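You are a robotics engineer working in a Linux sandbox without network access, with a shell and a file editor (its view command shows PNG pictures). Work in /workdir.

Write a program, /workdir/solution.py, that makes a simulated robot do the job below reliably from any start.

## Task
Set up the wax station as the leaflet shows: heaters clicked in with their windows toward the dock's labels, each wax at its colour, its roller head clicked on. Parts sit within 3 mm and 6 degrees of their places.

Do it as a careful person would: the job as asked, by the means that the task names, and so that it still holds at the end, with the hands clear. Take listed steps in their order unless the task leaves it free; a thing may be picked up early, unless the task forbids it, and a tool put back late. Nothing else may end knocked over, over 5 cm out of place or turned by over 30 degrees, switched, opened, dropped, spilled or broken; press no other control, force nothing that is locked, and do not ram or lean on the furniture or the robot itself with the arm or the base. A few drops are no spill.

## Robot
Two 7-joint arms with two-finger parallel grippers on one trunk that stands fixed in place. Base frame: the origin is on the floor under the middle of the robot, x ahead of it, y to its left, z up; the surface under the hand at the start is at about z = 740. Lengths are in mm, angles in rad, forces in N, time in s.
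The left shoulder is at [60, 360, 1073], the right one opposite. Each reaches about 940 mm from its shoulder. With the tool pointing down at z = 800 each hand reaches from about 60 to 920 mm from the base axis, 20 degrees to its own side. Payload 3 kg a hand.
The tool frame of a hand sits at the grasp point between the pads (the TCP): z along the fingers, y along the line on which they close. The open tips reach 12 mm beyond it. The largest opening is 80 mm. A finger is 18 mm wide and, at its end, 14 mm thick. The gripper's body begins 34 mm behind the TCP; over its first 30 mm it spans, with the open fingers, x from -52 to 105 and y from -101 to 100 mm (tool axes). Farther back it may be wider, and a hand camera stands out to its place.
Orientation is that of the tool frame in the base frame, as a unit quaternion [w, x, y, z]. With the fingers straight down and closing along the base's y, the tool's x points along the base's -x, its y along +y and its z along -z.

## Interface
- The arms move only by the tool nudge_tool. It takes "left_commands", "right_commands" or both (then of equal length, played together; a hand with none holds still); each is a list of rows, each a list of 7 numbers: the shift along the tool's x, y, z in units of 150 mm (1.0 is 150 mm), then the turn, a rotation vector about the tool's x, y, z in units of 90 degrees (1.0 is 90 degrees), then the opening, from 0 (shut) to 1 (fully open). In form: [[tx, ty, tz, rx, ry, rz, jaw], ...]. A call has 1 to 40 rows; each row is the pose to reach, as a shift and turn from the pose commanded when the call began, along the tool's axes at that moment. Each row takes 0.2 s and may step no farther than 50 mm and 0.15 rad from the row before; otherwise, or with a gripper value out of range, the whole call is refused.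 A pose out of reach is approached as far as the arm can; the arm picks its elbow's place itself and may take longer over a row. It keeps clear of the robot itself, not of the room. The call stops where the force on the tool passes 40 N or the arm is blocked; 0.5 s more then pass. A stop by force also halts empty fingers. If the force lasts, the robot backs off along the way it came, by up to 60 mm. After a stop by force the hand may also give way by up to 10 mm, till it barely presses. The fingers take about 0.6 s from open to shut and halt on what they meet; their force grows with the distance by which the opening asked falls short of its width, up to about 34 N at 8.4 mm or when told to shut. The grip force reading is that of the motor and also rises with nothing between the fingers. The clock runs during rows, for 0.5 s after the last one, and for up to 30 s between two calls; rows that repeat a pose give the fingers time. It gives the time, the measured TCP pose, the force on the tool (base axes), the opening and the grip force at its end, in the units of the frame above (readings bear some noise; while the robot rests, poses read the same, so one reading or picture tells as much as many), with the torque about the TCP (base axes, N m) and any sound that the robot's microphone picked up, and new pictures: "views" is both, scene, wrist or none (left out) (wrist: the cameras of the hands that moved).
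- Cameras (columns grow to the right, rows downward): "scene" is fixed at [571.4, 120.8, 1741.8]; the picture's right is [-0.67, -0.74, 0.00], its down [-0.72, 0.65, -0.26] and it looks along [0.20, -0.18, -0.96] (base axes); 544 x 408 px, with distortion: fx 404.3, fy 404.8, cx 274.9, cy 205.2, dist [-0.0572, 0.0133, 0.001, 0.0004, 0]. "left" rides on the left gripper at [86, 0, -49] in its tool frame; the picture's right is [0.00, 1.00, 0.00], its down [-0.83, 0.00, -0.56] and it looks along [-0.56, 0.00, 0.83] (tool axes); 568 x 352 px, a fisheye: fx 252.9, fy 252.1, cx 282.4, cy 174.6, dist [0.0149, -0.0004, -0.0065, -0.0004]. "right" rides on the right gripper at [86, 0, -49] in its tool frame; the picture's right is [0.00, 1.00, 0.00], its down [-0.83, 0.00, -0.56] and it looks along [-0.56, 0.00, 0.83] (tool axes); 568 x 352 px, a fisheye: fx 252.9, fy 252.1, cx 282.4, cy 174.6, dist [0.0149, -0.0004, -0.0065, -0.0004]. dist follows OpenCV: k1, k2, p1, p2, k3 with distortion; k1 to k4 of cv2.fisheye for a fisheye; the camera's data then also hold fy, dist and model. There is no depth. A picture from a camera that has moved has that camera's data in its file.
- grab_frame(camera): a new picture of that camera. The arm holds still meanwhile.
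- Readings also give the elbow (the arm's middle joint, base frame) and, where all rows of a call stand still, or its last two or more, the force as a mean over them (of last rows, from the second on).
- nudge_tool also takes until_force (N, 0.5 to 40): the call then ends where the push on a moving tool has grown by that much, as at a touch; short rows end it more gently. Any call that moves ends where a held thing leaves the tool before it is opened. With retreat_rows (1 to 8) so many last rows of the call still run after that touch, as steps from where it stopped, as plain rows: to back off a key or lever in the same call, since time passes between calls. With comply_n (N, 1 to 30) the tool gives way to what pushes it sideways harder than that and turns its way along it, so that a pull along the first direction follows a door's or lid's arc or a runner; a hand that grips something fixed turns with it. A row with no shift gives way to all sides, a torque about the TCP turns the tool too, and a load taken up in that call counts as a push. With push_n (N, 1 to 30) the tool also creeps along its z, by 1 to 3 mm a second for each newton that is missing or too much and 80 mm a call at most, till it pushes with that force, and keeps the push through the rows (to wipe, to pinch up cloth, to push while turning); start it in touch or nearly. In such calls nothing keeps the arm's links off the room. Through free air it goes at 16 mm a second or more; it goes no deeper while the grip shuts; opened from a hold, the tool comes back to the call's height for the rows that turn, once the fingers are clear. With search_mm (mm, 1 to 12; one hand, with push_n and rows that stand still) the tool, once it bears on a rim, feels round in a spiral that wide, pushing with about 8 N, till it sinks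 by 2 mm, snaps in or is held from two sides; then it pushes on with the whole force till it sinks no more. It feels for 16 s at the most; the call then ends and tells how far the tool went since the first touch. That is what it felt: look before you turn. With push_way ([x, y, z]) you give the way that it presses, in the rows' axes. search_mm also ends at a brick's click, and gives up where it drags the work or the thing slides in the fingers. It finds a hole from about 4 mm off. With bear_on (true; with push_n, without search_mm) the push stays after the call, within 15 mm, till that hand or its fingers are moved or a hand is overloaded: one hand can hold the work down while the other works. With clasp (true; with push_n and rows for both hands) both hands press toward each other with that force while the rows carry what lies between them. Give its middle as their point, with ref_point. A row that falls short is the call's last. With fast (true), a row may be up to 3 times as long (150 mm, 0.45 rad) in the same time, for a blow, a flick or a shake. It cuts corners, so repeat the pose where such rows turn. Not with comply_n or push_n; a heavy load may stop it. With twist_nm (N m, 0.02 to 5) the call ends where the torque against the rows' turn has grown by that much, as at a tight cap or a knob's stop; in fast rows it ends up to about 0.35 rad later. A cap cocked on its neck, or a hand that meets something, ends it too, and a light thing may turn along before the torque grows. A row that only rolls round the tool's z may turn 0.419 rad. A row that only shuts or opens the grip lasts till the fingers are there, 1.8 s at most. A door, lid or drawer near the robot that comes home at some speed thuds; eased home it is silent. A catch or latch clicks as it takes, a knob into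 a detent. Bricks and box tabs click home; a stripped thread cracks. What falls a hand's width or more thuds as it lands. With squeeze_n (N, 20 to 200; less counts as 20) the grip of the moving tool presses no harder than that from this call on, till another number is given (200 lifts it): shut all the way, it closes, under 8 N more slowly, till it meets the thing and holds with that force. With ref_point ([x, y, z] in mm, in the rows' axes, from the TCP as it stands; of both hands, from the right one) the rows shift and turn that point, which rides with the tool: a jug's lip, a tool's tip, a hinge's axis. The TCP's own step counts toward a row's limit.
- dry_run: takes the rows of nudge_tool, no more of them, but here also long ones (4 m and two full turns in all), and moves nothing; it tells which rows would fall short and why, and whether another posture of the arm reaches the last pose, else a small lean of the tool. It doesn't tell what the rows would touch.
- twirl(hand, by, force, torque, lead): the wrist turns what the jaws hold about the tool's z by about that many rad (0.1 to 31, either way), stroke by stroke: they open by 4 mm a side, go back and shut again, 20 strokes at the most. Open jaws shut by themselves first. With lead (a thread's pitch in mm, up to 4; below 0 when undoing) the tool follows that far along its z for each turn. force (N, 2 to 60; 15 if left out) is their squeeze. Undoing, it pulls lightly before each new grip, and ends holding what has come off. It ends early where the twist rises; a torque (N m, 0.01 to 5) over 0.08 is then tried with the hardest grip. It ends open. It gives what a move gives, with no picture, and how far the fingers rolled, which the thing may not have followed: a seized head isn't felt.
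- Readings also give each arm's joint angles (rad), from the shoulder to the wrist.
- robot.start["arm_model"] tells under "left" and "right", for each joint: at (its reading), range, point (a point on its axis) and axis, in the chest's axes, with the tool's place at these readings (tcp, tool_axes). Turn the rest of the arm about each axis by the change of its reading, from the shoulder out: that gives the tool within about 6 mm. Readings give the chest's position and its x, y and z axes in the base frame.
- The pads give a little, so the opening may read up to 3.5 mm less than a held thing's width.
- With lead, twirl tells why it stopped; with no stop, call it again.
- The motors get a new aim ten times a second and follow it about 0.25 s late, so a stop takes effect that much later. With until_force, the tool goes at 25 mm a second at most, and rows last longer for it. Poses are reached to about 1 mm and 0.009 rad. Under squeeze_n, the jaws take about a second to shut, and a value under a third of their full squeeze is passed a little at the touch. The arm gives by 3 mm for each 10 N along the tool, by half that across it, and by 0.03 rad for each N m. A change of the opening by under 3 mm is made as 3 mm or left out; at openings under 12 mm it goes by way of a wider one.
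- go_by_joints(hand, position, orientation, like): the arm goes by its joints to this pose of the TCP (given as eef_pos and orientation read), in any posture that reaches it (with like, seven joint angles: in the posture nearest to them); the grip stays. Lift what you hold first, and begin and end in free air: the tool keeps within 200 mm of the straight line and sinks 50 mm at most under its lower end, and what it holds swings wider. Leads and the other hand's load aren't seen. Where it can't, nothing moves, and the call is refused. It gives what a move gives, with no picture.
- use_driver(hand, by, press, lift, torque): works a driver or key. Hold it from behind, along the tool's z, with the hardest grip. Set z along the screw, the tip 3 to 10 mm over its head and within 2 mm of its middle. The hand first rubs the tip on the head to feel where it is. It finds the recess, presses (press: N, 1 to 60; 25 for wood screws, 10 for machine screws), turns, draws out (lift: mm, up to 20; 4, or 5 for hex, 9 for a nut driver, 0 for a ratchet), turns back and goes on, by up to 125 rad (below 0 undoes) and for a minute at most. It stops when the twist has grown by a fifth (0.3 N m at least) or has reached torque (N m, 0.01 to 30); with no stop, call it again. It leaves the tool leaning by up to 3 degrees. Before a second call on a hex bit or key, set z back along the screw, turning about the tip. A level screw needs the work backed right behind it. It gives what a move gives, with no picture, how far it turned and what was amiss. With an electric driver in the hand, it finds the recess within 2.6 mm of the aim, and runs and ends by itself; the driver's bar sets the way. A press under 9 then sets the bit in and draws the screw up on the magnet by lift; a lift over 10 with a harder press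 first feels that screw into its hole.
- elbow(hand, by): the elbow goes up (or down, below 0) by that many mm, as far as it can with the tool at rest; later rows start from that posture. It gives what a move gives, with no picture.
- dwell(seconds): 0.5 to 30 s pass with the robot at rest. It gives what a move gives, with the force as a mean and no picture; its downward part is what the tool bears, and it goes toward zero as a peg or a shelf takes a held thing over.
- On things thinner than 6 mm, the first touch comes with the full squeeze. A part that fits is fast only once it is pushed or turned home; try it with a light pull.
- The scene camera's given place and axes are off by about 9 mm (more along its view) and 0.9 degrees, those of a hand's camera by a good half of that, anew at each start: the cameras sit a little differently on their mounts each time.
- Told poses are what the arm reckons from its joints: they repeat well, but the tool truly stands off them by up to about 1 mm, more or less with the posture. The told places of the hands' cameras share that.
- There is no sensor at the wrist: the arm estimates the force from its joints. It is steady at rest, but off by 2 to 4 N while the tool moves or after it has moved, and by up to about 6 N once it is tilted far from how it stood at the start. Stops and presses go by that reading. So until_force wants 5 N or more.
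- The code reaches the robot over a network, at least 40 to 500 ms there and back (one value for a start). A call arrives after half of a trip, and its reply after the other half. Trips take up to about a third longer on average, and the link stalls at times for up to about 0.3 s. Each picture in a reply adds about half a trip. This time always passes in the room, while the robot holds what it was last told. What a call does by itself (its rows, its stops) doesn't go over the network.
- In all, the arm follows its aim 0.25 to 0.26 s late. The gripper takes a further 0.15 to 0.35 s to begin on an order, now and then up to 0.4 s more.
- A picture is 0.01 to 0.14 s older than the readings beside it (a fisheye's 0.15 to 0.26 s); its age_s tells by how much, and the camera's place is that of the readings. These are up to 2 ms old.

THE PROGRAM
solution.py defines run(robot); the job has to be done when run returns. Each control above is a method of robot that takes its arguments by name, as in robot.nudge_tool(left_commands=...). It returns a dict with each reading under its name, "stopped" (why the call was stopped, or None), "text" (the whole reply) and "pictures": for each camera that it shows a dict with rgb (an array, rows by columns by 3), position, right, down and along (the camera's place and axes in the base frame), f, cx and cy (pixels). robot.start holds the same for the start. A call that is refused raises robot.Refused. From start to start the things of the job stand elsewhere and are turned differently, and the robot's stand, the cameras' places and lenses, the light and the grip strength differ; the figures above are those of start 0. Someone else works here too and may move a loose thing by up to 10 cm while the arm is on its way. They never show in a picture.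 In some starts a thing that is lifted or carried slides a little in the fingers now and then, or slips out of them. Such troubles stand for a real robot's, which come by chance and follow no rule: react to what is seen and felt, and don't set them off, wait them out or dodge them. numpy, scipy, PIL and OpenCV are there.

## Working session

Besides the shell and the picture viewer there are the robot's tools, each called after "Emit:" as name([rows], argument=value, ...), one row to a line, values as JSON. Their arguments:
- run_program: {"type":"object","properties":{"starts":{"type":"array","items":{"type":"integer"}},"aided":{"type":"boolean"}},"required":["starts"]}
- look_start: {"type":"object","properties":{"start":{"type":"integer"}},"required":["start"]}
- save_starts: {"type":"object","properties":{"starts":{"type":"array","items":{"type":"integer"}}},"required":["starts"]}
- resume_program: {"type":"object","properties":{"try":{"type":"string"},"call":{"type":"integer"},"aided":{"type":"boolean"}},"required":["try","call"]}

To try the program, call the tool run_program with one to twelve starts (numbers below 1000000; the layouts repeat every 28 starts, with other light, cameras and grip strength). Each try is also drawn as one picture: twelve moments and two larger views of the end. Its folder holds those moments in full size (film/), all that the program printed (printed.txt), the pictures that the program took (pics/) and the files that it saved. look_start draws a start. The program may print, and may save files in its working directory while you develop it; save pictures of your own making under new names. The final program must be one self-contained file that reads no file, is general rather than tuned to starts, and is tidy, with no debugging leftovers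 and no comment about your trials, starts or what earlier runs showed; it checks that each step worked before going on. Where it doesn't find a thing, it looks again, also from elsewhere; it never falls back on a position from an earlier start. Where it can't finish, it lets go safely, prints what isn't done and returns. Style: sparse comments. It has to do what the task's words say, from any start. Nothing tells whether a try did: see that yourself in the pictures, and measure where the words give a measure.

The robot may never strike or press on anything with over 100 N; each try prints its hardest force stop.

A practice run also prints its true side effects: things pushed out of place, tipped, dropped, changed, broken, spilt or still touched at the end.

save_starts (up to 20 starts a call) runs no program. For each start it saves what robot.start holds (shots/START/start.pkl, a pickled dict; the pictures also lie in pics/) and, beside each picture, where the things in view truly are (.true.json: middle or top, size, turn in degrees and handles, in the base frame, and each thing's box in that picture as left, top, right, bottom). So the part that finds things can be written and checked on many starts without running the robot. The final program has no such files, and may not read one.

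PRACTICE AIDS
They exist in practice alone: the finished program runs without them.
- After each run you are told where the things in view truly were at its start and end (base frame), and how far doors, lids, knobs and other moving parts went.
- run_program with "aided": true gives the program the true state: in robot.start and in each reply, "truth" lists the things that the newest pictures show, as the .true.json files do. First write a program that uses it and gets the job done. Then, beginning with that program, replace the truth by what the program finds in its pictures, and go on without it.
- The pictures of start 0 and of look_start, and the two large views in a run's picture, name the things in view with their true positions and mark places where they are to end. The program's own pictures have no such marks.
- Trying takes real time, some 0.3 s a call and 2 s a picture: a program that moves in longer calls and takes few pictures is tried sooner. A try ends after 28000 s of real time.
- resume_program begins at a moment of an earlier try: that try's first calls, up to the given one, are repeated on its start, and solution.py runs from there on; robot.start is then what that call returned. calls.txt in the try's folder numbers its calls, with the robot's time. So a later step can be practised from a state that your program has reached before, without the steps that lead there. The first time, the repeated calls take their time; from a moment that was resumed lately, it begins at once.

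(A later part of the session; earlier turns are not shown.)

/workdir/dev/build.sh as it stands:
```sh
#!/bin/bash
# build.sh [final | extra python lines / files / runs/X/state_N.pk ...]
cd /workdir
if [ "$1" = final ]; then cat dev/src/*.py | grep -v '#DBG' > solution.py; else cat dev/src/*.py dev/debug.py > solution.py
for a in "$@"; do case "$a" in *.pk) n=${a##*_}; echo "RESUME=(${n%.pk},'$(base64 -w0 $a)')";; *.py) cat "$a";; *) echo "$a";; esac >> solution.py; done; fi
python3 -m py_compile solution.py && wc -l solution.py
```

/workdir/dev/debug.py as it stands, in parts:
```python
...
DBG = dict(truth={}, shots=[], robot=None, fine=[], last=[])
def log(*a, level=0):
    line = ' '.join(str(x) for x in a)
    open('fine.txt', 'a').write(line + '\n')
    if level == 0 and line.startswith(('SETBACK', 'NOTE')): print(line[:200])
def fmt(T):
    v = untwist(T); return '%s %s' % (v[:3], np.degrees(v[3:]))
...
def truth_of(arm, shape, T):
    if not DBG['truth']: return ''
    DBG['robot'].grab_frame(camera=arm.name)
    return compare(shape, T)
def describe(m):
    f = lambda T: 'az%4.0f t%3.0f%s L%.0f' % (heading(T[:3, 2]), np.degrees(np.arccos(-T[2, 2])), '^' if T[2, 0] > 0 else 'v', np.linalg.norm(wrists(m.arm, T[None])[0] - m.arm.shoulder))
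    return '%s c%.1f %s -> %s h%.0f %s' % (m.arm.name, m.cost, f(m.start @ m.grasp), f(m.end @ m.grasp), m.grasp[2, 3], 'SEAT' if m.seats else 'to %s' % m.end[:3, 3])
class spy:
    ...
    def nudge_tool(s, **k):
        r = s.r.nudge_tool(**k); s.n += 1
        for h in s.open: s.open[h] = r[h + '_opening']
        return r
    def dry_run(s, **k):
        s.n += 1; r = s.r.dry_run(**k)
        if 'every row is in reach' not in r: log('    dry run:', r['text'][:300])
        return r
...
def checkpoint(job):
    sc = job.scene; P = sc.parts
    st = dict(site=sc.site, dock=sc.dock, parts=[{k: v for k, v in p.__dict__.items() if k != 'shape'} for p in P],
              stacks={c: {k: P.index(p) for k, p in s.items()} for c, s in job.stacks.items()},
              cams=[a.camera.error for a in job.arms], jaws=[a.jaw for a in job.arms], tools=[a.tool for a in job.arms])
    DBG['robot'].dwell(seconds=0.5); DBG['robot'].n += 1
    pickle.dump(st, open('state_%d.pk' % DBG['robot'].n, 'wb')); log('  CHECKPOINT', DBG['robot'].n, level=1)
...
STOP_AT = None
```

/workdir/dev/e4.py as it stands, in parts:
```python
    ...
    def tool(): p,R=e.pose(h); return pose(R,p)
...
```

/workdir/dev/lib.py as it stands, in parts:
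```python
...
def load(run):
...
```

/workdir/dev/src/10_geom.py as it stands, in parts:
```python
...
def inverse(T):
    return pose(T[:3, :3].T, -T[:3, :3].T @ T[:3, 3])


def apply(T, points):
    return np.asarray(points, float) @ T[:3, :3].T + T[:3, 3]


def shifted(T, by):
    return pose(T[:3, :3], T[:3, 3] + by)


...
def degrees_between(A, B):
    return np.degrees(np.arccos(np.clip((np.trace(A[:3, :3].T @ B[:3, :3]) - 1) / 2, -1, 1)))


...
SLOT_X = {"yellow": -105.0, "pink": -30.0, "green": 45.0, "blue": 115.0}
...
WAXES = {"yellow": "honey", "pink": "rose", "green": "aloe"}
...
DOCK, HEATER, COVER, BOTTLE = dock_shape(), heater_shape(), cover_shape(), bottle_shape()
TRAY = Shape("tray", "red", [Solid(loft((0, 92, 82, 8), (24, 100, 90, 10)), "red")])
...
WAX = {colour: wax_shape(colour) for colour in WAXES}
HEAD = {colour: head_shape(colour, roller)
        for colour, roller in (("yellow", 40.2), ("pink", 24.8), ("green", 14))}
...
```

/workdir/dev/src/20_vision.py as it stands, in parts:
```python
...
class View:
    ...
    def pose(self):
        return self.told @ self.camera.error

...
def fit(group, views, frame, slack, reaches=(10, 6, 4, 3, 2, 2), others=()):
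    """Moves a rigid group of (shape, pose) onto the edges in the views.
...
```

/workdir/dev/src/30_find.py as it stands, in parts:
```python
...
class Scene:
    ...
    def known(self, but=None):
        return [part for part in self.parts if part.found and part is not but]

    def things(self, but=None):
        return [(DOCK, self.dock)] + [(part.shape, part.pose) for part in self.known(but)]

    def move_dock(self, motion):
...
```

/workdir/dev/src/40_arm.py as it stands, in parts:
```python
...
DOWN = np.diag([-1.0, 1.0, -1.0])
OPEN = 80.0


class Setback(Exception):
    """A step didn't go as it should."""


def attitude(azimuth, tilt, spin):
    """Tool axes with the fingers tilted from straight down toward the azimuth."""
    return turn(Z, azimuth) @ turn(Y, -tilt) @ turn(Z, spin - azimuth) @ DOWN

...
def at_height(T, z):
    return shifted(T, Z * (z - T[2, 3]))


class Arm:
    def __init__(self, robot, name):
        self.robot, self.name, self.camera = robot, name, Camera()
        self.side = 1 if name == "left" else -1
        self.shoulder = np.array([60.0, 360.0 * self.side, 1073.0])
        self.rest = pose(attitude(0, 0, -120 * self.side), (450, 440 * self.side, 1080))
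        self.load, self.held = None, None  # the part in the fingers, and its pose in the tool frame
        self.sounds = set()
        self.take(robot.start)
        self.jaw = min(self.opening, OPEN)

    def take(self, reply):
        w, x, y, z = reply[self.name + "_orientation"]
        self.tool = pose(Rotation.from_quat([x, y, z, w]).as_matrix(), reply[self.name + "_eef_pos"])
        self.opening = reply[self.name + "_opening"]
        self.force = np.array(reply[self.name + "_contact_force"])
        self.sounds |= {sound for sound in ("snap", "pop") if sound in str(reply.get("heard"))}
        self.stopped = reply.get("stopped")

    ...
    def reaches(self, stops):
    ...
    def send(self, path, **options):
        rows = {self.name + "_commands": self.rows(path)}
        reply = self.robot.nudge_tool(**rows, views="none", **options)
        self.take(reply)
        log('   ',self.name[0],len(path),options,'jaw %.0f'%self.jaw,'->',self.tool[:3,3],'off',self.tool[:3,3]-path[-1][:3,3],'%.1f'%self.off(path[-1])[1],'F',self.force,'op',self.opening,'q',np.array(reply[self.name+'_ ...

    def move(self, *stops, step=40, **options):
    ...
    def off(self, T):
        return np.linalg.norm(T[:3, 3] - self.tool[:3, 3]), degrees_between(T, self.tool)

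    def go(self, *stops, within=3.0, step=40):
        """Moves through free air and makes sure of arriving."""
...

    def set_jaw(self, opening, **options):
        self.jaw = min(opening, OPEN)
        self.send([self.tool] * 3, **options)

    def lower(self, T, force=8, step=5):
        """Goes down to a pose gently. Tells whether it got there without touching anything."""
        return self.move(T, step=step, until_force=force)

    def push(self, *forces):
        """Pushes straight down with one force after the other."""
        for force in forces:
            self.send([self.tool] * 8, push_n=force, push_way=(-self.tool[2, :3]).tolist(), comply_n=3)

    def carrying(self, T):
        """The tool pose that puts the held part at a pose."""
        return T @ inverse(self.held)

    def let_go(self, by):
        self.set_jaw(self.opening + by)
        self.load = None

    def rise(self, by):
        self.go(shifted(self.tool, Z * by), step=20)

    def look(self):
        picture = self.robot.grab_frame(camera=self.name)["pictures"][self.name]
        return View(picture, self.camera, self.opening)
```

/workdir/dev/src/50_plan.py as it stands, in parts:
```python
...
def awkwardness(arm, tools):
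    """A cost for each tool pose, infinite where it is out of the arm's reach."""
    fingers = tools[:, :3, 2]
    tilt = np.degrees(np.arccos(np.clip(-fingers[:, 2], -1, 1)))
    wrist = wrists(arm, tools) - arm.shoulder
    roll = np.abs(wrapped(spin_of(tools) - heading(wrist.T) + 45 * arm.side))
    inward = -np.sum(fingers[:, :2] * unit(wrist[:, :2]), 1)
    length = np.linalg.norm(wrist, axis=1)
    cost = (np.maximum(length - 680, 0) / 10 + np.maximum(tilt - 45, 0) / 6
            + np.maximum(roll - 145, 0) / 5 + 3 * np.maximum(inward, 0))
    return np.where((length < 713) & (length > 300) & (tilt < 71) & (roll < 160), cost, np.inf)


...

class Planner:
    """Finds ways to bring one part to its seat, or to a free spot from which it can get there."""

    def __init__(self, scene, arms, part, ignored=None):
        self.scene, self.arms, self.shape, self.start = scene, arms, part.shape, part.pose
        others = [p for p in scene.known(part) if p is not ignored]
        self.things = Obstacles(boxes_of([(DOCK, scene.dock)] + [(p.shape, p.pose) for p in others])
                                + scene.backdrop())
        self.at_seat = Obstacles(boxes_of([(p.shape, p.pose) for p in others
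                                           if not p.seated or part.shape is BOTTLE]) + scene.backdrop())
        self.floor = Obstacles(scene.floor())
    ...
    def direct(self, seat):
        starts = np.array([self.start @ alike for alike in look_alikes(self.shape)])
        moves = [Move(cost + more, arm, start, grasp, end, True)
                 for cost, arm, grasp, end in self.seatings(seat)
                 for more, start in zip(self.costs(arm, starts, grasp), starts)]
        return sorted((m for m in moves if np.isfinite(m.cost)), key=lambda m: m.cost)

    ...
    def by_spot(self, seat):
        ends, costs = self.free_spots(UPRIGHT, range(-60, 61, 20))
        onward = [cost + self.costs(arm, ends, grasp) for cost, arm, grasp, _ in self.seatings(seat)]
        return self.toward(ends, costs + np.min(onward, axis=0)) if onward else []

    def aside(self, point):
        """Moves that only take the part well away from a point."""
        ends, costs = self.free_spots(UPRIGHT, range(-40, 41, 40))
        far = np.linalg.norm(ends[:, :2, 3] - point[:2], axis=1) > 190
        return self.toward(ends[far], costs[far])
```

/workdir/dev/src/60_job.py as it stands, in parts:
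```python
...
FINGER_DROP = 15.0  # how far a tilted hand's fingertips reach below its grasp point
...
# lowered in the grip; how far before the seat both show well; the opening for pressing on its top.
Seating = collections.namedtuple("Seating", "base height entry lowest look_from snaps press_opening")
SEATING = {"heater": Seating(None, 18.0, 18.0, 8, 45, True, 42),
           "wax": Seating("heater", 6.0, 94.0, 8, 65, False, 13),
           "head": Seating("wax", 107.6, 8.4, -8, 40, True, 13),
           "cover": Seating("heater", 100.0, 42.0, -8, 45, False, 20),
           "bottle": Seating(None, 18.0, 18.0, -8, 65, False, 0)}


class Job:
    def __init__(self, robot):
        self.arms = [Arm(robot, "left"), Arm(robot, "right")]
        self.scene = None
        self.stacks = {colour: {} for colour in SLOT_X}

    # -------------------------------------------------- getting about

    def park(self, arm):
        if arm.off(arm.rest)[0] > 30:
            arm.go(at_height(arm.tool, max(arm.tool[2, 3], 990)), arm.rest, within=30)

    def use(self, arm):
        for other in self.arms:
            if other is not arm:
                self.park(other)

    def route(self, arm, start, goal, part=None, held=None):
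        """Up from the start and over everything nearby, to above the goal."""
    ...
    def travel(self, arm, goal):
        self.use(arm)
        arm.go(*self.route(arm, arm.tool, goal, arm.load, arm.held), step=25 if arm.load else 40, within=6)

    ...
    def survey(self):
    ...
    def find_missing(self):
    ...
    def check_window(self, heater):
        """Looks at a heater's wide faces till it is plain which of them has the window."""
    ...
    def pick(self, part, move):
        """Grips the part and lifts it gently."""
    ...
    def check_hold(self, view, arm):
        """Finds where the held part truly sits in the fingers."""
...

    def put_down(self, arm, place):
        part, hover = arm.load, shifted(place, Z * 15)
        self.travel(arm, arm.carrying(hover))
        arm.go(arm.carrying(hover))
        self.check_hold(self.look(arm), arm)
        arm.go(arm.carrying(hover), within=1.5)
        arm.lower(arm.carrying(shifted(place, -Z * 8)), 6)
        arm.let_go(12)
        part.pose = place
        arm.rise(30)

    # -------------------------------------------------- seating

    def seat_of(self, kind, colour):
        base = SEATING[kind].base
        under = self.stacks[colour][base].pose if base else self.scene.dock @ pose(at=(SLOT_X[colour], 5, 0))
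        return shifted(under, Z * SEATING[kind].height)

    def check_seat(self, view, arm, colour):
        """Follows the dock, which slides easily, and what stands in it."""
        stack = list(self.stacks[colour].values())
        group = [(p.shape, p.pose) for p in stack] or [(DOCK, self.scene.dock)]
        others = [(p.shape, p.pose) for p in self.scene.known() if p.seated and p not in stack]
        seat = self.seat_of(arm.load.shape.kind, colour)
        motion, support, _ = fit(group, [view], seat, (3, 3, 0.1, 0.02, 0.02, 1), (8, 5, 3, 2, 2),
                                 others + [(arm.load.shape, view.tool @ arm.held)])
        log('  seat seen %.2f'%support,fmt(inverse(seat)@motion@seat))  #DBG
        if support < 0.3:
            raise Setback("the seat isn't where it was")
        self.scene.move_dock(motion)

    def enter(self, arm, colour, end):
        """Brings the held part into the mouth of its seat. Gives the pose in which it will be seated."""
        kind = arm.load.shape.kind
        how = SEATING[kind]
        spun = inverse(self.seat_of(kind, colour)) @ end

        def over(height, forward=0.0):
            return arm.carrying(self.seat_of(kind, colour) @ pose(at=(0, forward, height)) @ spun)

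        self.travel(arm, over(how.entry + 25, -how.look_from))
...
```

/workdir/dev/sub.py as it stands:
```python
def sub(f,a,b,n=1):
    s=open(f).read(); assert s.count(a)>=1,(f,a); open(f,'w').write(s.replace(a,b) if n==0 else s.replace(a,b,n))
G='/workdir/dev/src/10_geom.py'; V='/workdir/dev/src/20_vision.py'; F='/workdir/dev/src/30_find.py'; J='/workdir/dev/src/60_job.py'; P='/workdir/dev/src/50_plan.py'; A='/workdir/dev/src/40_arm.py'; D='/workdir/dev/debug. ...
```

View /workdir/start0/pics/000_scene.png

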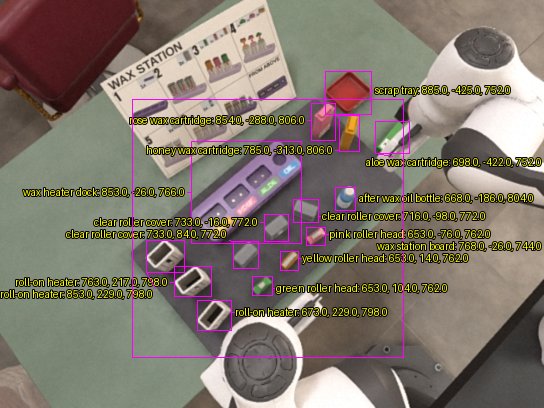

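```bash
cd /workdir; python3 - <<'E'
import pickle,pprint
s=pickle.load(open('shots/1/start.pkl','rb'))
pprint.pprint(s['arm_model'],width=200,compact=True)
print([k for k in s])
for n in range(0,28,3):
    s=pickle.load(open(f'shots/{n}/start.pkl','rb')); print(n,s['left_joint angles'],s['right_joint angles'],s['chest position'],s['left_eef_pos'],s['right_eef_pos'])
E
dev/lg 017 230 | grep -v '^    [lr] ' | sed -n 1,200p | grep -n -i -A14 '===== head' | head -70
```

```text
{'left': {'at': [0.01396, -0.01484, -0.00314, 2.21378, 0.00244, 0.94195, 0.01414],
          'axis': [[0.0, 0.0, -1.0], [0.0139, 0.9999, 0.0], [0.0148, -0.0002, -0.9999], [0.0109, 0.9999, 0.0], [-0.809, 0.0088, 0.5878], [0.0095, 1.0, -0.002], [-0.0006, 0.002, 1.0]],
          'point': [[60.0, 360.0, 0.0], [60.0, 360.0, 0.0], [55.3, 360.1, 316.0], [137.8, 359.2, 317.2], [497.0, 355.3, 158.2], [497.0, 355.3, 158.2], [585.0, 354.2, 51.3]],
          'range': [[-2.86234, 2.86234], [-1.72788, 1.72788], [-2.86234, 2.86234], [0.10472, 3.03687], [-2.86234, 2.86234], [-0.57596, 3.12414], [-3.64774, 2.07694]],
          'slides': [False, False, False, False, False, False, False],
          'tcp': [585.1, 354.0, -48.7],
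          'tool_axes': [[-1.0, -0.0047, -0.0006], [-0.0047, 1.0, -0.002], [0.0006, -0.002, -1.0]]},
 'right': {'at': [0.25115, 0.28222, 0.07191, 1.6832, -0.02164, 1.1774, 0.3283],
           'axis': [[0.0, 0.0, 1.0], [-0.2485, 0.9686, 0.0], [0.2698, 0.0692, 0.9604], [-0.3146, 0.949, 0.02], [0.874, 0.2979, -0.3838], [-0.3226, 0.9465, 0.0], [-0.0005, -0.0002, -1.0]],
           'point': [[60.0, -360.0, 0.0], [60.0, -360.0, 0.0], [145.3, -338.1, 303.5], [220.3, -312.8, 280.6], [586.5, -189.8, 209.3], [586.5, -189.8, 209.3], [669.8, -161.5, 102.3]],
           'range': [[-2.86234, 2.86234], [-1.72788, 1.72788], [-2.86234, 2.86234], [0.10472, 3.03687], [-2.86234, 2.86234], [-0.57596, 3.12414], [-3.64774, 2.07694]],
           'slides': [False, False, False, False, False, False, False],
           'tcp': [669.7, -161.5, 2.3],
           'tool_axes': [[-1.0, -0.0001, 0.0005], [-0.0001, 1.0, -0.0002], [-0.0005, -0.0002, -1.0]]}}
['stopped', 'text', 'clock', 'left_eef_pos', 'left_orientation', 'left_contact_force', 'left_moment', 'left_opening', 'left_finger_force', 'left_joint angles', 'left_elbow', 'right_eef_pos', 'right_orientation', 'right_contact_force', 'right_moment', 'right_opening', 'right_finger_force', 'right_joint angles', 'right_elbow', 'chest position', 'chest axes', 'pictures', 'arm_model']
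0 [0.291, -0.04, 0.08, 2.126, 0.003, 1.056, 0.37] [0.098, 0.126, 0.042, 1.976, -0.005, 1.042, 0.141] [-0.0, -0.1, 1073.0] [556.1, 165.6, 1067.8] [637.0, -280.3, 1046.5]
3 [-0.782, 0.066, 0.014, 2.187, -0.002, 0.888, -0.766] [0.098, -0.056, 0.049, 2.185, 0.003, 1.012, 0.145] [0.2, 0.2, 1073.0] [449.7, 735.7, 997.7] [576.6, -283.6, 1052.9]
6 [0.148, 0.031, 0.093, 2.066, -0.003, 1.045, 0.241] [0.124, -0.239, 0.127, 2.251, 0.033, 1.127, 0.234] [0.0, -0.0, 1072.9] [597.7, 228.9, 1057.3] [520.1, -237.4, 1101.8]
9 [0.265, 0.016, 0.099, 2.173, -0.002, 0.953, 0.365] [0.136, -0.328, 0.148, 2.33, 0.052, 1.138, 0.253] [0.2, 0.0, 1073.0] [561.2, 169.0, 1025.9] [488.7, -228.6, 1105.0]
12 [0.215, -0.059, 0.086, 2.096, 0.005, 1.105, 0.297] [0.166, 0.091, 0.094, 2.021, -0.01, 1.03, 0.265] [0.0, 0.0, 1073.1] [567.8, 201.8, 1087.2] [611.9, -214.5, 1046.3]
15 [0.08, 0.113, 0.082, 2.011, -0.01, 1.018, 0.168] [0.199, -0.332, 0.15, 2.388, 0.056, 1.084, 0.316] [0.1, 0.2, 1073.1] [628.5, 267.9, 1038.7] [473.6, -204.3, 1084.4]
18 [0.161, -0.113, 0.122, 2.274, 0.016, 0.981, 0.272] [0.216, 0.197, 0.086, 1.887, -0.019, 1.059, 0.309] [0.1, 0.1, 1072.9] [539.0, 219.8, 1043.6] [639.4, -182.9, 1043.3]
21 [0.045, 0.038, 0.065, 1.963, -0.003, 1.14, 0.112] [0.3, -0.199, 0.103, 2.293, 0.024, 1.047, 0.389] [0.0, 0.2, 1073.2] [622.5, 298.0, 1092.9] [501.1, -170.0, 1071.2]
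24 [0.157, -0.119, 0.12, 2.168, 0.017, 1.094, 0.269] [0.166, -0.295, 0.138, 2.442, 0.047, 0.993, 0.272] [0.1, -0.0, 1073.1] [550.8, 218.1, 1085.6] [481.7, -225.5, 1051.7]
27 [0.089, 0.136, 0.072, 2.026, -0.012, 0.979, 0.168] [0.103, 0.148, 0.052, 2.058, -0.01, 0.935, 0.162] [-0.0, -0.1, 1072.9] [630.2, 268.8, 1021.9] [627.7, -271.5, 1004.9]
48:===== head yellow
49-  CHECKPOINT 324
50-plan yellow roller head left c2.0 az   5 t 40^ L482 -> az  -0 t 40^ L615 h18 SEAT
51-  before grip yellow roller head 0.80 moved [-0.1 -0.7  0. ] at [641.6 111.7 762. ] yaw -85 tilt 0 | true-me [0.4 0.3 0. ] yaw -85 tilt 0
52-  before grip yellow roller head 0.76 moved [-0.1 -0.3  0. ] at [641.5 111.4 762. ] yaw -85 tilt 0 | true-me [0.5 0.6 0. ] yaw -85 tilt 0
53-  in hand yellow roller head 0.77 1 change [ 1.4  0.3 -1.2] [ 0.1 -0.5 -0.3] at [807.  176.9 911.4] yaw -90 tilt 1 | true-me [-0.   0.1 -2.4] yaw -90 tilt 0
54-  seat seen 0.51 [ 0.2 -0.7  0. ] [-0.   0.  -0.3]
55-  lowered: left 10.7 at [846.9 177.1 904.5] yaw -91 tilt 0 | true-me [-0.9 -0.1 -2.5] yaw -91 tilt 1
56-  in hand yellow roller head 0.78 1 change [ 0.1  0.2 -0. ] [-0.  -0.  -0.1] at [806.8 177.  910.1] yaw -91 tilt 0 | true-me [ 0.2  0.  -1.1] yaw -90 tilt 0
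57-  seat seen 0.51 [-0.9 -0.6  0. ] [ 0.  -0.  -0.1]
58-  lowered: left 9.0 at [846.6 177.2 902.8] yaw -91 tilt 0 | true-me [-0.6 -0.2 -0.8] yaw -91 tilt 1
59-  lowered: left 11.0 at [847.4 177.5 904.8] yaw -91 tilt 0 | true-me [-0.4 -0.5 -2.8] yaw -91 tilt 1
60-  lowered: left 12.6 at [844.7 177.9 906.4] yaw -91 tilt 0 | true-me [-0.7  0.1 -2.4] yaw -91 tilt 1
61-  lowered: left 10.0 at [848.  177.7 903.8] yaw -91 tilt 0 | true-me [-1.  -0.7 -1.8] yaw -91 tilt 1
62-  lowered: left 12.7 at [844.  177.4 906.5] yaw -91 tilt 0 | true-me [-0.   0.6 -2.5] yaw -91 tilt 1
--
68:===== head pink
69-  CHECKPOINT 407
70-plan pink roller head left c0.5 az  -8 t 40^ L517 -> az  -1 t 40^ L634 h18 SEAT
71-  before grip pink roller head 0.85 moved [-0.3 -0.1  0. ] at [641.3  22.2 762. ] yaw -98 tilt 0 | true-me [ 0.7 -0.2  0. ] yaw -98 tilt 0
72-  before grip pink roller head 0.89 moved [ 0.1 -0.1  0. ] at [641.4  22.1 762. ] yaw -98 tilt 0 | true-me [ 0.6 -0.1  0. ] yaw -98 tilt 0
73-  in hand pink roller head 0.86 1 change [ 1.   0.5 -0.2] [ 0.  -0.4  0. ] at [804.8 102.6 910.4] yaw -91 tilt 1 | true-me [ 0.2 -0.6 -1.4] yaw -91 tilt 0
74-  seat seen 0.78 [0.4 1.4 0. ] [0.  0.  0.9]
75-  lowered: left 8.0 at [846.6 102.6 901.9] yaw -90 tilt 0 | true-me [-0.6 -0.6 -0.9] yaw -90 tilt 0
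76-  in hand pink roller head 0.84 1 change [ 0.1  0.  -0.1] [ 0.1  0.  -0. ] at [806.4 102.2 911. ] yaw -90 tilt 0 | true-me [ 0.6 -0.2 -1. ] yaw -90 tilt 0
77-  seat seen 0.75 [ 0.4 -0.2  0. ] [ 0.   0.  -0.1]
78-  lowered: left 8.6 at [846.5 102.6 902.5] yaw -90 tilt 0 | true-me [-0.5 -0.6 -0.5] yaw -90 tilt 1
79-  lowered: left 8.7 at [847.5 101.8 902.6] yaw -90 tilt 0 | true-me [-1.5  0.2 -0.6] yaw -90 tilt 1
80-  lowered: left 8.9 at [846.3 101.8 902.8] yaw -90 tilt 0 | true-me [-0.3  0.2 -0.8] yaw -90 tilt 1
81-  lowered: left 11.4 at [848.3 101.4 905.3] yaw -90 tilt 0 | true-me [-0.3  0.6 -1.3] yaw -90 tilt 0
82-  lowered: left 11.7 at [843.5 102.2 905.6] yaw -90 tilt 0 | true-me [-0.5 -0.2 -1.6] yaw -90 tilt 1
--
88:===== head green
89-  CHECKPOINT 490
90-plan green roller head left c0.0 az  -0 t 40^ L452 -> az   0 t 40^ L665 h18 SEAT
91-  before grip green roller head 0.86 moved [-0.5 -0.1  0. ] at [641.3 202.2 762. ] yaw -90 tilt 0 | true-me [ 0.7 -0.2  0. ] yaw -90 tilt 0
92-  before grip green roller head 0.90 moved [-0.  -0.2  0. ] at [641.3 202.1 762. ] yaw -90 tilt 0 | true-me [ 0.7 -0.1  0. ] yaw -90 tilt 0
93-  in hand green roller head 0.93 1 change [ 0.3  0.5 -0.4] [ 0.1  0.4 -0.1] at [806.6  26.  910.5] yaw -90 tilt 1 | true-me [ 0.4 -0.  -0.5] yaw -90 tilt 1
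94-  seat seen 0.67 [-0.7 -0.5  0. ] [-0.  -0.  -0.1]
95-  lowered: left 8.1 at [846.5  27.4 901.9] yaw -90 tilt 0 | true-me [-0.5 -0.4 -0.9] yaw -90 tilt 0
96-  in hand green roller head 0.89 1 change [-0.1  0.   0. ] [ 0.1  0.3 -0.1] at [805.6  26.9 910.1] yaw -90 tilt 0 | true-me [ 0.4  0.1 -1.1] yaw -90 tilt 0
97-  seat seen 0.70 [-0.1 -0.   0. ] [-0.   0.  -0.2]
98-  lowered: left 8.2 at [846.4  27.2 902. ] yaw -90 tilt 0 | true-me [-0.4 -0.2 -1. ] yaw -90 tilt 0
99-  lowered: left 8.3 at [847.1  27.4 902.1] yaw -90 tilt 0 | true-me [-0.1 -0.4 -1.1] yaw -90 tilt 0
100-  lowered: left 10.8 at [844.9  26.8 904.6] yaw -90 tilt 0 | true-me [ 0.1  0.2 -0.6] yaw -90 tilt 0
101-  lowered: left 8.7 at [847.7  26.6 902.5] yaw -90 tilt 0 | true-me [ 0.3  0.4 -0.5] yaw -90 tilt 0
102-  lowered: left 11.0 at [843.6  26.7 904.8] yaw -90 tilt 0 | true-me [-0.6  0.3 -0.8] yaw -91 tilt 0
```

```bash
cd /workdir; python3 - <<'E'
import re
last={}
n=0
for line in open('runs/017_start1/fine.txt'):
    m=re.match(r"\s+([lr]) (\d+) .*?-> \[(.*?)\].* q \[(.*?)\]",line)
    if line.startswith('=====') : print(line.strip())
    if not m: continue
    a=m.group(1); q=[float(x) for x in m.group(4).split()]
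    if a not in last or max(abs(x-y) for x,y in zip(q,last[a]))>0.55:
        print('  ',a,m.group(2),' '.join('%.0f'%float(x) for x in m.group(3).split()),'|',q); last[a]=q
E
```

```text
===== heater green
===== heater yellow
===== heater pink
===== wax yellow
===== wax pink
===== wax green
===== head yellow
===== head pink
===== head green
===== cover yellow
===== cover pink
===== cover green
===== bottle blue
```

```bash
cd /workdir; grep -m3 '^    [lr] ' runs/017_start1/fine.txt | cut -c1-250; sed -n 1,3p runs/017_start1/calls.txt | cut -c1-300; grep -c . runs/017_start1/calls.txt; ls runs/017_start1 runs/017_start1/pics | head -50; cat runs/017_start1/printed.txt | tail -30 | cut -c1-250
```

```text
    l 16 {} jaw 42 -> [ 450.6  441.  1076.9] off [ 0.6  1.  -3.1] 0.7 F [-0.2  1.4 -2.7] op 41.6 281.4  
    r 11 {} jaw 36 -> [ 719.9 -225.   926.4] off [ 0.1 -1.3  0.3] 0.2 F [ 1.   2.2 -0.8] op 36.6 285.9  
    r 1 {} jaw 36 -> [ 719.5 -222.5  890.9] off [-0.3  1.  -0.2] 0.2 F [ 2.2 -0.8  0.4] op 36.6 288.4  
1 4.3 s nudge_tool
2 8.8 s nudge_tool
3 13.0 s nudge_tool
751
runs/017_start1:
calls.txt
film
film.png
fine.txt
pics
printed.txt
shots.pk
solution.py
state_173.pk
state_191.pk
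state_232.pk
state_250.pk
state_292.pk
state_324.pk
state_376.pk
state_407.pk
state_459.pk
state_490.pk
state_535.pk
state_545.pk
state_567.pk
state_593.pk
state_612.pk
state_633.pk
state_651.pk
state_678.pk
state_696.pk
state_724.pk
state_742.pk

runs/017_start1/pics:
207_right.json
207_right.png
210_right.json
210_right.png
217_right.json
217_right.png
227_left.json
227_left.png
230_left.json
230_left.png
237_left.json
237_left.png
243_left.json
243_left.png
246_left.json
246_left.png
256_left.json
256_left.png
restored [array([ 0. , -0.2, -0.3]), array([-0.1,  0. ,  0. ])]
SETBACK the yellow roller head didn't go in
SETBACK the pink roller head didn't go in
SETBACK the green roller head didn't go in
SETBACK the right arm fell short by 81 mm
SETBACK the right arm fell short by 81 mm
SETBACK the right arm fell short by 82 mm
```

```bash
cd /workdir; grep -h -B3 -A3 -i 'left the\|leaves' runs/010*/fine.txt runs/011*/fine.txt | sed "s/'push_way': \[[^]]*\]//" | cut -c1-330 | head -30; grep -h 'pop' runs/01*/fine.txt | sed "s/'push_way': \[[^]]*\]//"| cut -c1-250 | head -5
```

```text
    r 1 {} jaw 72 -> [673.4 270.6 874. ] off [0.2 0.3 0.8] 0.2 F [ 0.   0.  -0.3] op 72.1 98.9  
    r 6 {'until_force': 8} jaw 72 -> [673.7 270.5 847.4] off [0.5 0.2 0.2] 0.1 F [-1.6  0.3  0.7] op 72.1 100.8  
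    r 3 {'squeeze_n': 200} jaw 0 -> [673.5 270.4 847.6] off [-0.2 -0.1  0.2] 0.5 F [-1.1  0.9  2.8] op 59.8 103.0  
    r 17 {} jaw 0 -> [674.5 269.7 940. ] off [-138.8  298.8  -38.4] 8.0 F [-1.4  0.6  0.5] op 31.3 104.4 stopped in row 4 (right hand): the held thing left the tool; the commanded pose is now the measured one 
SETBACK the right arm was stopped: stopped in row 4 (right hand): the held thing left the tool; the commanded pose is now the measured one
    r 3 {} jaw 43 -> [674.5 269.8 940.2] off [0.  0.1 0.2] 0.0 F [-1.5  0.8  0.6] op 42.8 106.3  
    r 3 {} jaw 43 -> [674.4 269.4 979.9] off [-0.1 -0.4 -0.3] 0.1 F [-1.5  0.9 -0.3] op 42.8 107.5  
    r 20 {} jaw 43 -> [ 449.7 -439.9 1079.9] off [-0.3  0.1 -0.1] 0.1 F [-2.2  0.7 -1.3] op 42.8 112.2  
--
    r 1 {} jaw 61 -> [ 762.4 -233.5  888.6] off [ 0.1  0.2 -0.6] 0.3 F [-1.2  0.  -0.2] op 60.9 291.4  
    r 9 {'until_force': 8} jaw 61 -> [ 762.3 -234.4  847.2] off [-0.  -0.7 -0. ] 0.5 F [-2.2  0.9  0.5] op 60.9 293.9  
    r 3 {'squeeze_n': 200} jaw 0 -> [ 762.1 -234.4  847.2] off [-0.2  0.   0. ] 0.1 F [-2.1  0.8  0.2] op 49.3 295.6  
    r 10 {} jaw 0 -> [ 762.5 -234.4  947.6] off [130.1 -13.1 -30.8] 5.9 F [-1.8  0.6 -1.1] op 0.0 297.2 stopped in row 4 (right hand): the held thing left the tool; the commanded pose is now the measured one 
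SETBACK the right arm was stopped: stopped in row 4 (right hand): the held thing left the tool; the commanded pose is now the measured one
    r 3 {} jaw 12 -> [ 762.5 -234.3  947.7] off [0.  0.1 0.1] 0.1 F [-1.6  0.9 -0.7] op 11.9 298.8  
    r 3 {} jaw 12 -> [ 762.9 -234.7  987.9] off [ 0.4 -0.4  0.2] 0.1 F [-1.  -0.3 -1.4] op 11.9 300.1  
    r 4 {} jaw 12 -> [ 692.4 -153.7  996.2] off [-0.5  0.4 -0. ] 0.4 F [-1.4  0.7 -2.1] op 11.9 301.6  
--
    [shot 0 call 2]
    r 3 {} jaw 0 -> [ 762.4 -234.6  868.1] off [ 0.3 -0.1  0.5] 0.0 F [-1.9  0.8 -2. ] op 49.3 298.4  
    [shot 1 call 4]
    r 3 {} jaw 0 -> [ 762.2 -233.8  878.1] off [-0.2  0.8  0. ] 0.4 F [-1.6 -1.   0. ] op 38.4 300.0 stopped in row 3 (right hand): the held thing left the tool; the commanded pose is now the measured one 
    [shot 2 call 6]
    l 2 {} jaw 64 -> [858.2  45.3 908.9] off [-0.1 -0.8  0.7] 0.1 F [-3.   1.2 -0.6] op 63.9 263.9  pop
```

```bash
cd /workdir; python3 - <<'E'
exec(open('dev/sub.py').read())
sub(A,'''    """A step didn't go as it should."""
''','''    """A step didn't go as it should."""


class Slip(Setback):
    """The held part has left the fingers."""
''')
sub(A,'''(450, 440 * self.side, 1080))''','''(620, 460 * self.side, 1050))''')
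sub(A,'''OPEN = 80.0
''','''OPEN = 80.0
EASY_JOINTS = [-0.1, 0.1, 0.0, 2.0, 0.0, 1.0, -2.1]
''')
sub(A,'''        self.force = np.array(reply[self.name + "_contact_force"])
''','''        self.joints = reply[self.name + "_joint angles"]
''')
sub(A,'''        reply = self.robot.nudge_tool(**rows, views="none", **options)
        self.take(reply)
''','''        opening = self.opening
        try:
            reply = self.robot.nudge_tool(**rows, views="none", **options)
        except self.robot.Refused as refusal:
            raise Setback(f"a move was refused: {refusal}") from None
        self.take(reply)
''')
sub(A,"""'F',self.force,'op',self.opening,'q',np.array(reply[self.name+'_joint angles']),reply['clock'],self.stopped or '',reply.get('heard') or '',level=1)  #DBG
""","""'F',np.array(reply[self.name+'_contact_force']),'op',self.opening,'q',np.array(self.joints),reply['clock'],self.stopped or '',reply.get('heard') or '',level=1)  #DBG
        if self.load and ("left the tool" in str(self.stopped) or self.opening < opening - 6):
            part, self.load = self.load, None
            part.pose, part.found = self.tool @ self.held, False
            raise Slip(f"the {part.name} slipped out")
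""")
sub(A,'''    def set_jaw(self''','''    def is_wound_up(self):
        """Passing over the shoulder can leave its joints half a turn off, close to their ends."""
        return max(abs(self.joints[0]), abs(self.joints[2])) > 1.6

    def unwind(self):
        x, y, z, w = Rotation.from_matrix(self.rest[:3, :3]).as_quat().tolist()
        try:
            self.take(self.robot.go_by_joints(hand=self.name, position=self.rest[:3, 3].tolist(),
                                              orientation=[w, x, y, z], like=EASY_JOINTS))
        except self.robot.Refused as refusal:
            log('NOTE unwind refused',refusal)  #DBG
            pass
        log('  unwound',self.name,np.array(self.joints),self.stopped or '')  #DBG

    def set_jaw(self''')
sub(A,'''        self.set_jaw(self.opening + by)
        self.load = None
''','''        self.load = None
        self.set_jaw(self.opening + by)
''')
sub(P,'''np.maximum(roll - 145, 0) / 5''','''np.maximum(roll - 125, 0) / 10''')
sub(D,'''    def dry_run(s''','''    def go_by_joints(s, **k):
        s.n += 1; return s.r.go_by_joints(**k)
    def dry_run(s''')
s=open(J).read()
a=s.index('    def put_down(self'); 
s=s[:a]+'''    def put_down(self, arm, place):
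        part, hover = arm.load, shifted(place, Z * 15)
        self.travel(arm, arm.carrying(hover))
        arm.go(arm.carrying(hover))
        self.check_hold(self.look(arm), arm)
        arm.go(arm.carrying(hover), within=1.5)
        arm.lower(arm.carrying(shifted(place, -Z * 8)), 6)
        if arm.off(arm.carrying(place))[0] > 7:
            raise Setback(f"there is no room to put the {part.name} down")
        arm.let_go(12)
        part.pose = place
        arm.rise(30)

    # -------------------------------------------------- seating

    def seat_of(self, kind, colour):
        base = SEATING[kind].base
        under = self.stacks[colour][base].pose if base else self.scene.dock @ pose(at=(SLOT_X[colour], 5, 0))
        return shifted(under, Z * SEATING[kind].height)

    def check_seat(self, view, arm, colour):
        """Follows the dock, which slides easily, and what stands in it."""
        stack = list(self.stacks[colour].values())
        group = [(p.shape, p.pose) for p in stack] or [(DOCK, self.scene.dock)]
        others = [(p.shape, p.pose) for p in self.scene.known() if p.seated and p not in stack]
        seat = self.seat_of(arm.load.shape.kind, colour)
        motion, support, _ = fit(group, [view], seat, (3, 3, 0.1, 0.02, 0.02, 1), (8, 5, 3, 2, 2),
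                                 others + [(arm.load.shape, view.tool @ arm.held)])
        log('  seat seen %.2f'%support,fmt(inverse(seat)@motion@seat))  #DBG
        if support < 0.3:
            self.dock_lost = True
            raise Setback("the seat isn't where it was")
        self.scene.move_dock(motion)

    def enter(self, arm, colour, spun):
        """Brings the held part into the mouth of its seat."""
        kind = arm.load.shape.kind
        how = SEATING[kind]

        def over(height, forward=0.0):
            return arm.carrying(self.seat_of(kind, colour) @ pose(at=(0, forward, height)) @ spun)

        def left():
            return arm.tool[2, 3] - over(0)[2, 3]

        self.travel(arm, over(how.entry + 25, -how.look_from))
        for nudge in (0, 0, 1.3, -1.3, 2.5, -2.5):
            if nudge == 0:
                arm.go(over(how.entry + 8, -how.look_from), step=20)
                view = self.look(arm)
                self.check_hold(view, arm)
                self.check_seat(view, arm, colour)
                arm.go(over(how.entry + 8), step=20)
            arm.go(over(how.entry + 4, nudge), within=0.8)
            arm.lower(over(how.lowest, nudge))
            log('  lowered: left %.1f'%left(),truth_of(arm,arm.load.shape,arm.tool@arm.held))  #DBG
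            if kind == "head" and left() < how.entry + 4:  # a head binds almost at once
                arm.push(18, 29, 3)
            if "snap" in arm.sounds or left() < how.entry - 3.2:
                return
            arm.go(at_height(arm.tool, over(how.entry + 8)[2, 3]))
        raise Setback(f"the {arm.load.name} didn't go in")

    def insert(self, arm, colour, spun):
        """Takes the held part as far into its seat as the grip allows. Gives the way that is left."""
        kind = arm.load.shape.kind
        self.enter(arm, colour, spun)

        def left():
            return (arm.tool @ arm.held - self.seat_of(kind, colour))[2, 3]

        if kind == "heater":  # the fingers have no room to open between two heaters
            arm.go(shifted(arm.tool, Z * (13.5 - left())))
        elif kind == "wax":
            arm.move(shifted(arm.tool, Z * (SEATING[kind].lowest - left())), step=6, comply_n=3, until_force=33)
            arm.push(3)
        elif kind != "head" and left() > 2:
            arm.push(18, 3)
        log('  released: left %.1f'%left(),arm.sounds,truth_of(arm,arm.load.shape,arm.tool@arm.held))  #DBG
        return left()

    def press(self, arm, part):
        """Presses on the part's top with the fingertips. Gives how far it stands above its seat."""
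        home = pose(arm.tool[:3, :3], apply(part.pose, Z * (part.shape.high[2] + FINGER_DROP)))
        arm.go(at_height(home, max(arm.tool[2, 3], home[2, 3] + 20)))
        arm.set_jaw(SEATING[part.shape.kind].press_opening)
        arm.lower(shifted(home, -Z * 8))
        arm.push(18, 29, 3)
        left = arm.tool[2, 3] - home[2, 3]
        log('  pressed: left %.1f'%left,arm.sounds,truth_of(arm,part.shape,part.pose))  #DBG
        arm.rise(30)
        return left

    def shows_in_seat(self, view, part, seat):
        """How far above its seat a view shows the part; None where it isn't there."""
        entry, others = SEATING[part.shape.kind].entry, self.scene.things(part)[1:]
        best = 0.3, None
        for height in np.linspace(0, entry, int(entry / 8) + 2):
            T = shifted(seat, Z * height)
            motion, support, _ = fit([(part.shape, T)], [view], T, (1.5, 1.5, 4, 1, 1, 1), (5, 3, 2, 2), others)
            if support > best[0]:
                best = support, (motion @ T - seat)[2, 3]
        log('  in seat',best)  #DBG
        return best[1]

    def seat(self, arm, colour, end):
        part, kind = arm.load, arm.load.shape.kind
        how = SEATING[kind]
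        spun = inverse(self.seat_of(kind, colour)) @ end
        arm.sounds.clear()
        try:
            left = self.insert(arm, colour, spun)
            arm.let_go(5)
        except Slip:
            if np.linalg.norm(part.pose[:2, 3] - self.seat_of(kind, colour)[:2, 3]) > 10:
                raise
            left = how.entry
        arm.rise(50 if kind == "wax" else 35)
        part.pose = self.seat_of(kind, colour) @ spun
        self.shows_in_seat(self.look(arm), part, part.pose)
        part.found = part.seated = True
        self.stacks[colour][kind] = part
        for _ in range(3):
            if ("snap" in arm.sounds if how.snaps else left < 2):
                break
            left = self.press(arm, part)

    # -------------------------------------------------- the steps

    def reachable(self, part, move):
        arm, held = move.arm, inverse(move.grasp)
        self.use(arm)
        start, end = move.start @ move.grasp, move.end @ move.grasp
        entry = shifted(end, Z * (SEATING[part.shape.kind].entry + 8 if move.seats else 15))
        return arm.reaches([*self.route(arm, arm.tool, start), start,
                            *self.route(arm, start, entry, part, held), end])

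    def options(self, parts, seat):
        """Moves that bring one of the parts closer to the seat, the best first."""
        planners = [(part, Planner(self.scene, self.arms, part)) for part in parts]
        for tier in (Planner.direct, Planner.by_spot):
            moves = [(move, part) for part, planner in planners for move in tier(planner, seat)[:6]]
            yield from sorted(moves, key=lambda option: option[0].cost)
        for part in parts:
            loose = [p for p in self.scene.known(part) if not p.seated and p.shape is not TRAY]
            for other in sorted(loose, key=lambda p: np.linalg.norm(p.pose[:3, 3] - part.pose[:3, 3]))[:4]:
                planner = Planner(self.scene, self.arms, part, other)
                if planner.direct(seat) or planner.by_spot(seat):
                    for move in Planner(self.scene, self.arms, other).aside(part.pose[:3, 3])[:4]:
                        yield move, other

    def choose(self, shape, colour):
        """The best move that an arm can make and that hasn't failed before, with its part."""
        parts = [p for p in self.scene.known() if p.shape is shape and not p.seated]
        for part in parts if shape is HEATER else []:
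            self.check_window(part)
        for move, part in self.options(parts, self.seat_of(shape.kind, colour)):
            log('plan',part.name,describe(move))  #DBG
            if not any(same_move(move, failed) for failed in self.failed) and self.reachable(part, move):
                return move, part
        self.failed.clear()
        raise Setback(f"no way was found to bring a {shape.kind} to its seat")

    def advance(self, shape, colour):
        """Makes one move toward seating a part."""
        checkpoint(self)  #DBG
        self.find_missing()
        move, part = self.choose(shape, colour)
        try:
            self.pick(part, move)
            if move.seats:
                self.seat(move.arm, colour, move.end)
            else:
                self.put_down(move.arm, move.end)
        except Setback as setback:
            log('SETBACK',setback)  #DBG
            if part.found and not self.dock_lost:
                self.failed.append(move)
            self.free_hand(move.arm, move.start)

    def free_hand(self, arm, origin):
        """Puts a held part back where it came from, or else down where the hand is."""
        if arm.load:
            try:
                return self.put_down(arm, origin)
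            except Setback as setback:
                log('SETBACK in putting back',setback)  #DBG
        if arm.load:
            arm.lower(at_height(arm.tool, self.scene.site[2, 3]), 6)
            arm.load.pose, arm.load.found = arm.tool @ arm.held, False
        arm.let_go(12 if arm.jaw == 0 else 0)
        arm.rise(40)

    def install(self, shape, colour):
        base = SEATING[shape.kind].after
        for _ in range(10):
            if shape.kind in self.stacks[colour] or base and base not in self.stacks[colour]:
                break
            try:
                self.advance(shape, colour)
            except Setback as setback:
                log('SETBACK outside a move',setback)  #DBG

    def run(self):
        self.survey()
        for shape, colour in STEPS:
            log('=====',shape.kind,colour)  #DBG
            if shape.kind == STOP_AT: checkpoint(self); return  #DBG
            self.install(shape, colour)
        for arm in self.arms:
            self.park(arm)


def run(robot):
    robot = spy(robot)  #DBG
    Job(robot).run()
'''
open(J,'w').write(s)
sub(J,'''Seating = collections.namedtuple("Seating", "base height entry lowest look_from snaps press_opening")
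SEATING = {"heater": Seating(None, 18.0, 18.0, 8, 45, True, 42),
           "wax": Seating("heater", 6.0, 94.0, 8, 65, False, 13),
           "head": Seating("wax", 107.6, 8.4, -8, 40, True, 13),
           "cover": Seating("heater", 100.0, 42.0, -8, 45, False, 20),
           "bottle": Seating(None, 18.0, 18.0, -8, 65, False, 0)}
''','''Seating = collections.namedtuple("Seating", "after base height entry lowest look_from snaps press_opening")
SEATING = {"heater": Seating(None, None, 18.0, 18.0, 8, 45, True, 42),
           "wax": Seating("heater", "heater", 8.0, 92.0, 8, 65, False, 13),
           "head": Seating("wax", "wax", 107.6, 8.4, -8, 40, True, 0),
           "cover": Seating("head", "heater", 100.0, 43.6, -8, 45, False, 20),
           "bottle": Seating(None, None, 18.0, 18.0, -8, 65, False, 0)}
STEPS = [*((HEATER, colour) for colour in ("green", "yellow", "pink")),
         *((shapes[colour], colour) for shapes in (WAX, HEAD) for colour in WAXES),
         *((COVER, colour) for colour in WAXES), (BOTTLE, "blue")]
''')
sub(J,'''        self.stacks = {colour: {} for colour in SLOT_X}
''','''        self.stacks = {colour: {} for colour in SLOT_X}
        self.failed, self.dock_lost = [], False
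''')
sub(J,'''arm.rest, within=30)
''','''arm.rest, within=30)
        if arm.is_wound_up():
            arm.unwind()
''')
sub(J,'''            if other is not arm:
''','''            if other is not arm or arm.is_wound_up() and not arm.load:
''')
sub(P,'''

class Planner:''','''

def same_move(a, b):
    return a.arm is b.arm and a.seats == b.seats and all(
        np.linalg.norm(A[:3, 3] - B[:3, 3]) < 15 and degrees_between(A, B) < 7
        for A, B in ((a.start @ a.grasp, b.start @ b.grasp), (a.end @ a.grasp, b.end @ b.grasp)))


class Planner:''')
# patch the checkpoint's wax heights
import pickle
st=pickle.load(open('runs/017_start1/state_324.pk','rb'))
for c,s in st['stacks'].items():
    if 'wax' in s: st['parts'][s['wax']]['pose'][2,3]+=2; print(st['parts'][s['wax']]['pose'][:3,3])
import os; os.makedirs('dev/ck',exist_ok=True); pickle.dump(st,open('dev/ck/state_324.pk','wb'))
E
dev/build.sh dev/ck/state_324.pk; grep -n '^32[3-5] ' runs/017_start1/calls.txt
```

```text
[847.60854796 176.68456425 774.30106631]
[847.02594072 101.81228529 774.38352289]
[846.68982616  26.44355681 774.3188229 ]
1610 solution.py
323:323 547.1 s nudge_tool
324:324 548.4 s dwell
325:325 552.9 s nudge_tool
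```

Emit:
resume_program(try="017_start1", call=324, aided=true)

```text
start 1: the program ran to its end; ended at 856 s after 189 calls; force stops 0; side effects: none; picture: runs/019_start1/film.png
truly, at the start (base frame, mm): wax heater dock middle [842.0, 72.0, 766.0], turned -90.0 degrees; honey wax cartridge middle [720.0, -224.0, 806.0], turned -120.0 degrees; clear roller cover middle [722.0, 182.0, 772.0], turned -86.0 degrees; rose wax cartridge middle [842.0, -190.0, 806.0], turned -86.0 degrees; clear roller cover middle [706.0, 119.0, 772.0], turned 178.0 degrees; aloe wax cartridge middle [654.0, -246.0, 806.0], turned -26.0 degrees; clear roller cover middle [753.0, -5.0, 772.0], turned -106.0 degrees; after wax oil bottle middle [657.0, -88.0, 804.0], turned -90.0 degrees; roll-on heater middle [662.0, 327.0, 798.0], turned -82.0 degrees; yellow roller head middle [642.0, 112.0, 762.0], turned -85.0 degrees; roll-on heater middle [752.0, 315.0, 798.0], turned -95.0 degrees; pink roller head middle [642.0, 22.0, 762.0], turned -98.0 degrees; roll-on heater middle [842.0, 327.0, 798.0], turned -87.0 degrees; green roller head middle [642.0, 202.0, 762.0], turned -90.0 degrees; wax station board middle [757.0, 72.0, 744.0], turned -90.0 degrees; scrap tray middle [885.0, -325.0, 752.0], turned -90.0 degrees
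truly, at the end (base frame, mm): wax heater dock middle [842.0, 72.0, 766.0], turned -90.0 degrees; honey wax cartridge middle [847.0, 177.0, 832.0], turned -91.0 degrees; clear roller cover middle [847.0, 102.0, 890.0], turned -90.0 degrees; rose wax cartridge middle [847.0, 102.0, 832.0], turned -90.0 degrees; clear roller cover middle [846.0, 178.0, 890.0], turned 89.0 degrees; aloe wax cartridge middle [847.0, 27.0, 832.0], turned 89.0 degrees; clear roller cover middle [846.0, 28.0, 890.0], turned -90.0 degrees; after wax oil bottle middle [847.0, -44.0, 822.0], turned -27.0 degrees; roll-on heater middle [847.0, 27.0, 816.0], turned -90.0 degrees; yellow roller head middle [846.0, 177.0, 896.0], turned -91.0 degrees; roll-on heater middle [847.0, 177.0, 816.0], turned -90.0 degrees; pink roller head middle [847.0, 102.0, 896.0], turned -91.0 degrees; roll-on heater middle [847.0, 102.0, 816.0], turned -90.0 degrees; green roller head middle [846.0, 27.0, 896.0], turned -91.0 degrees; scrap tray middle [885.0, -325.0, 752.0], turned -90.0 degrees
restored [array([ 0.8,  0.1, -0.4]), array([-0.2,  0.3,  0.2])]
```

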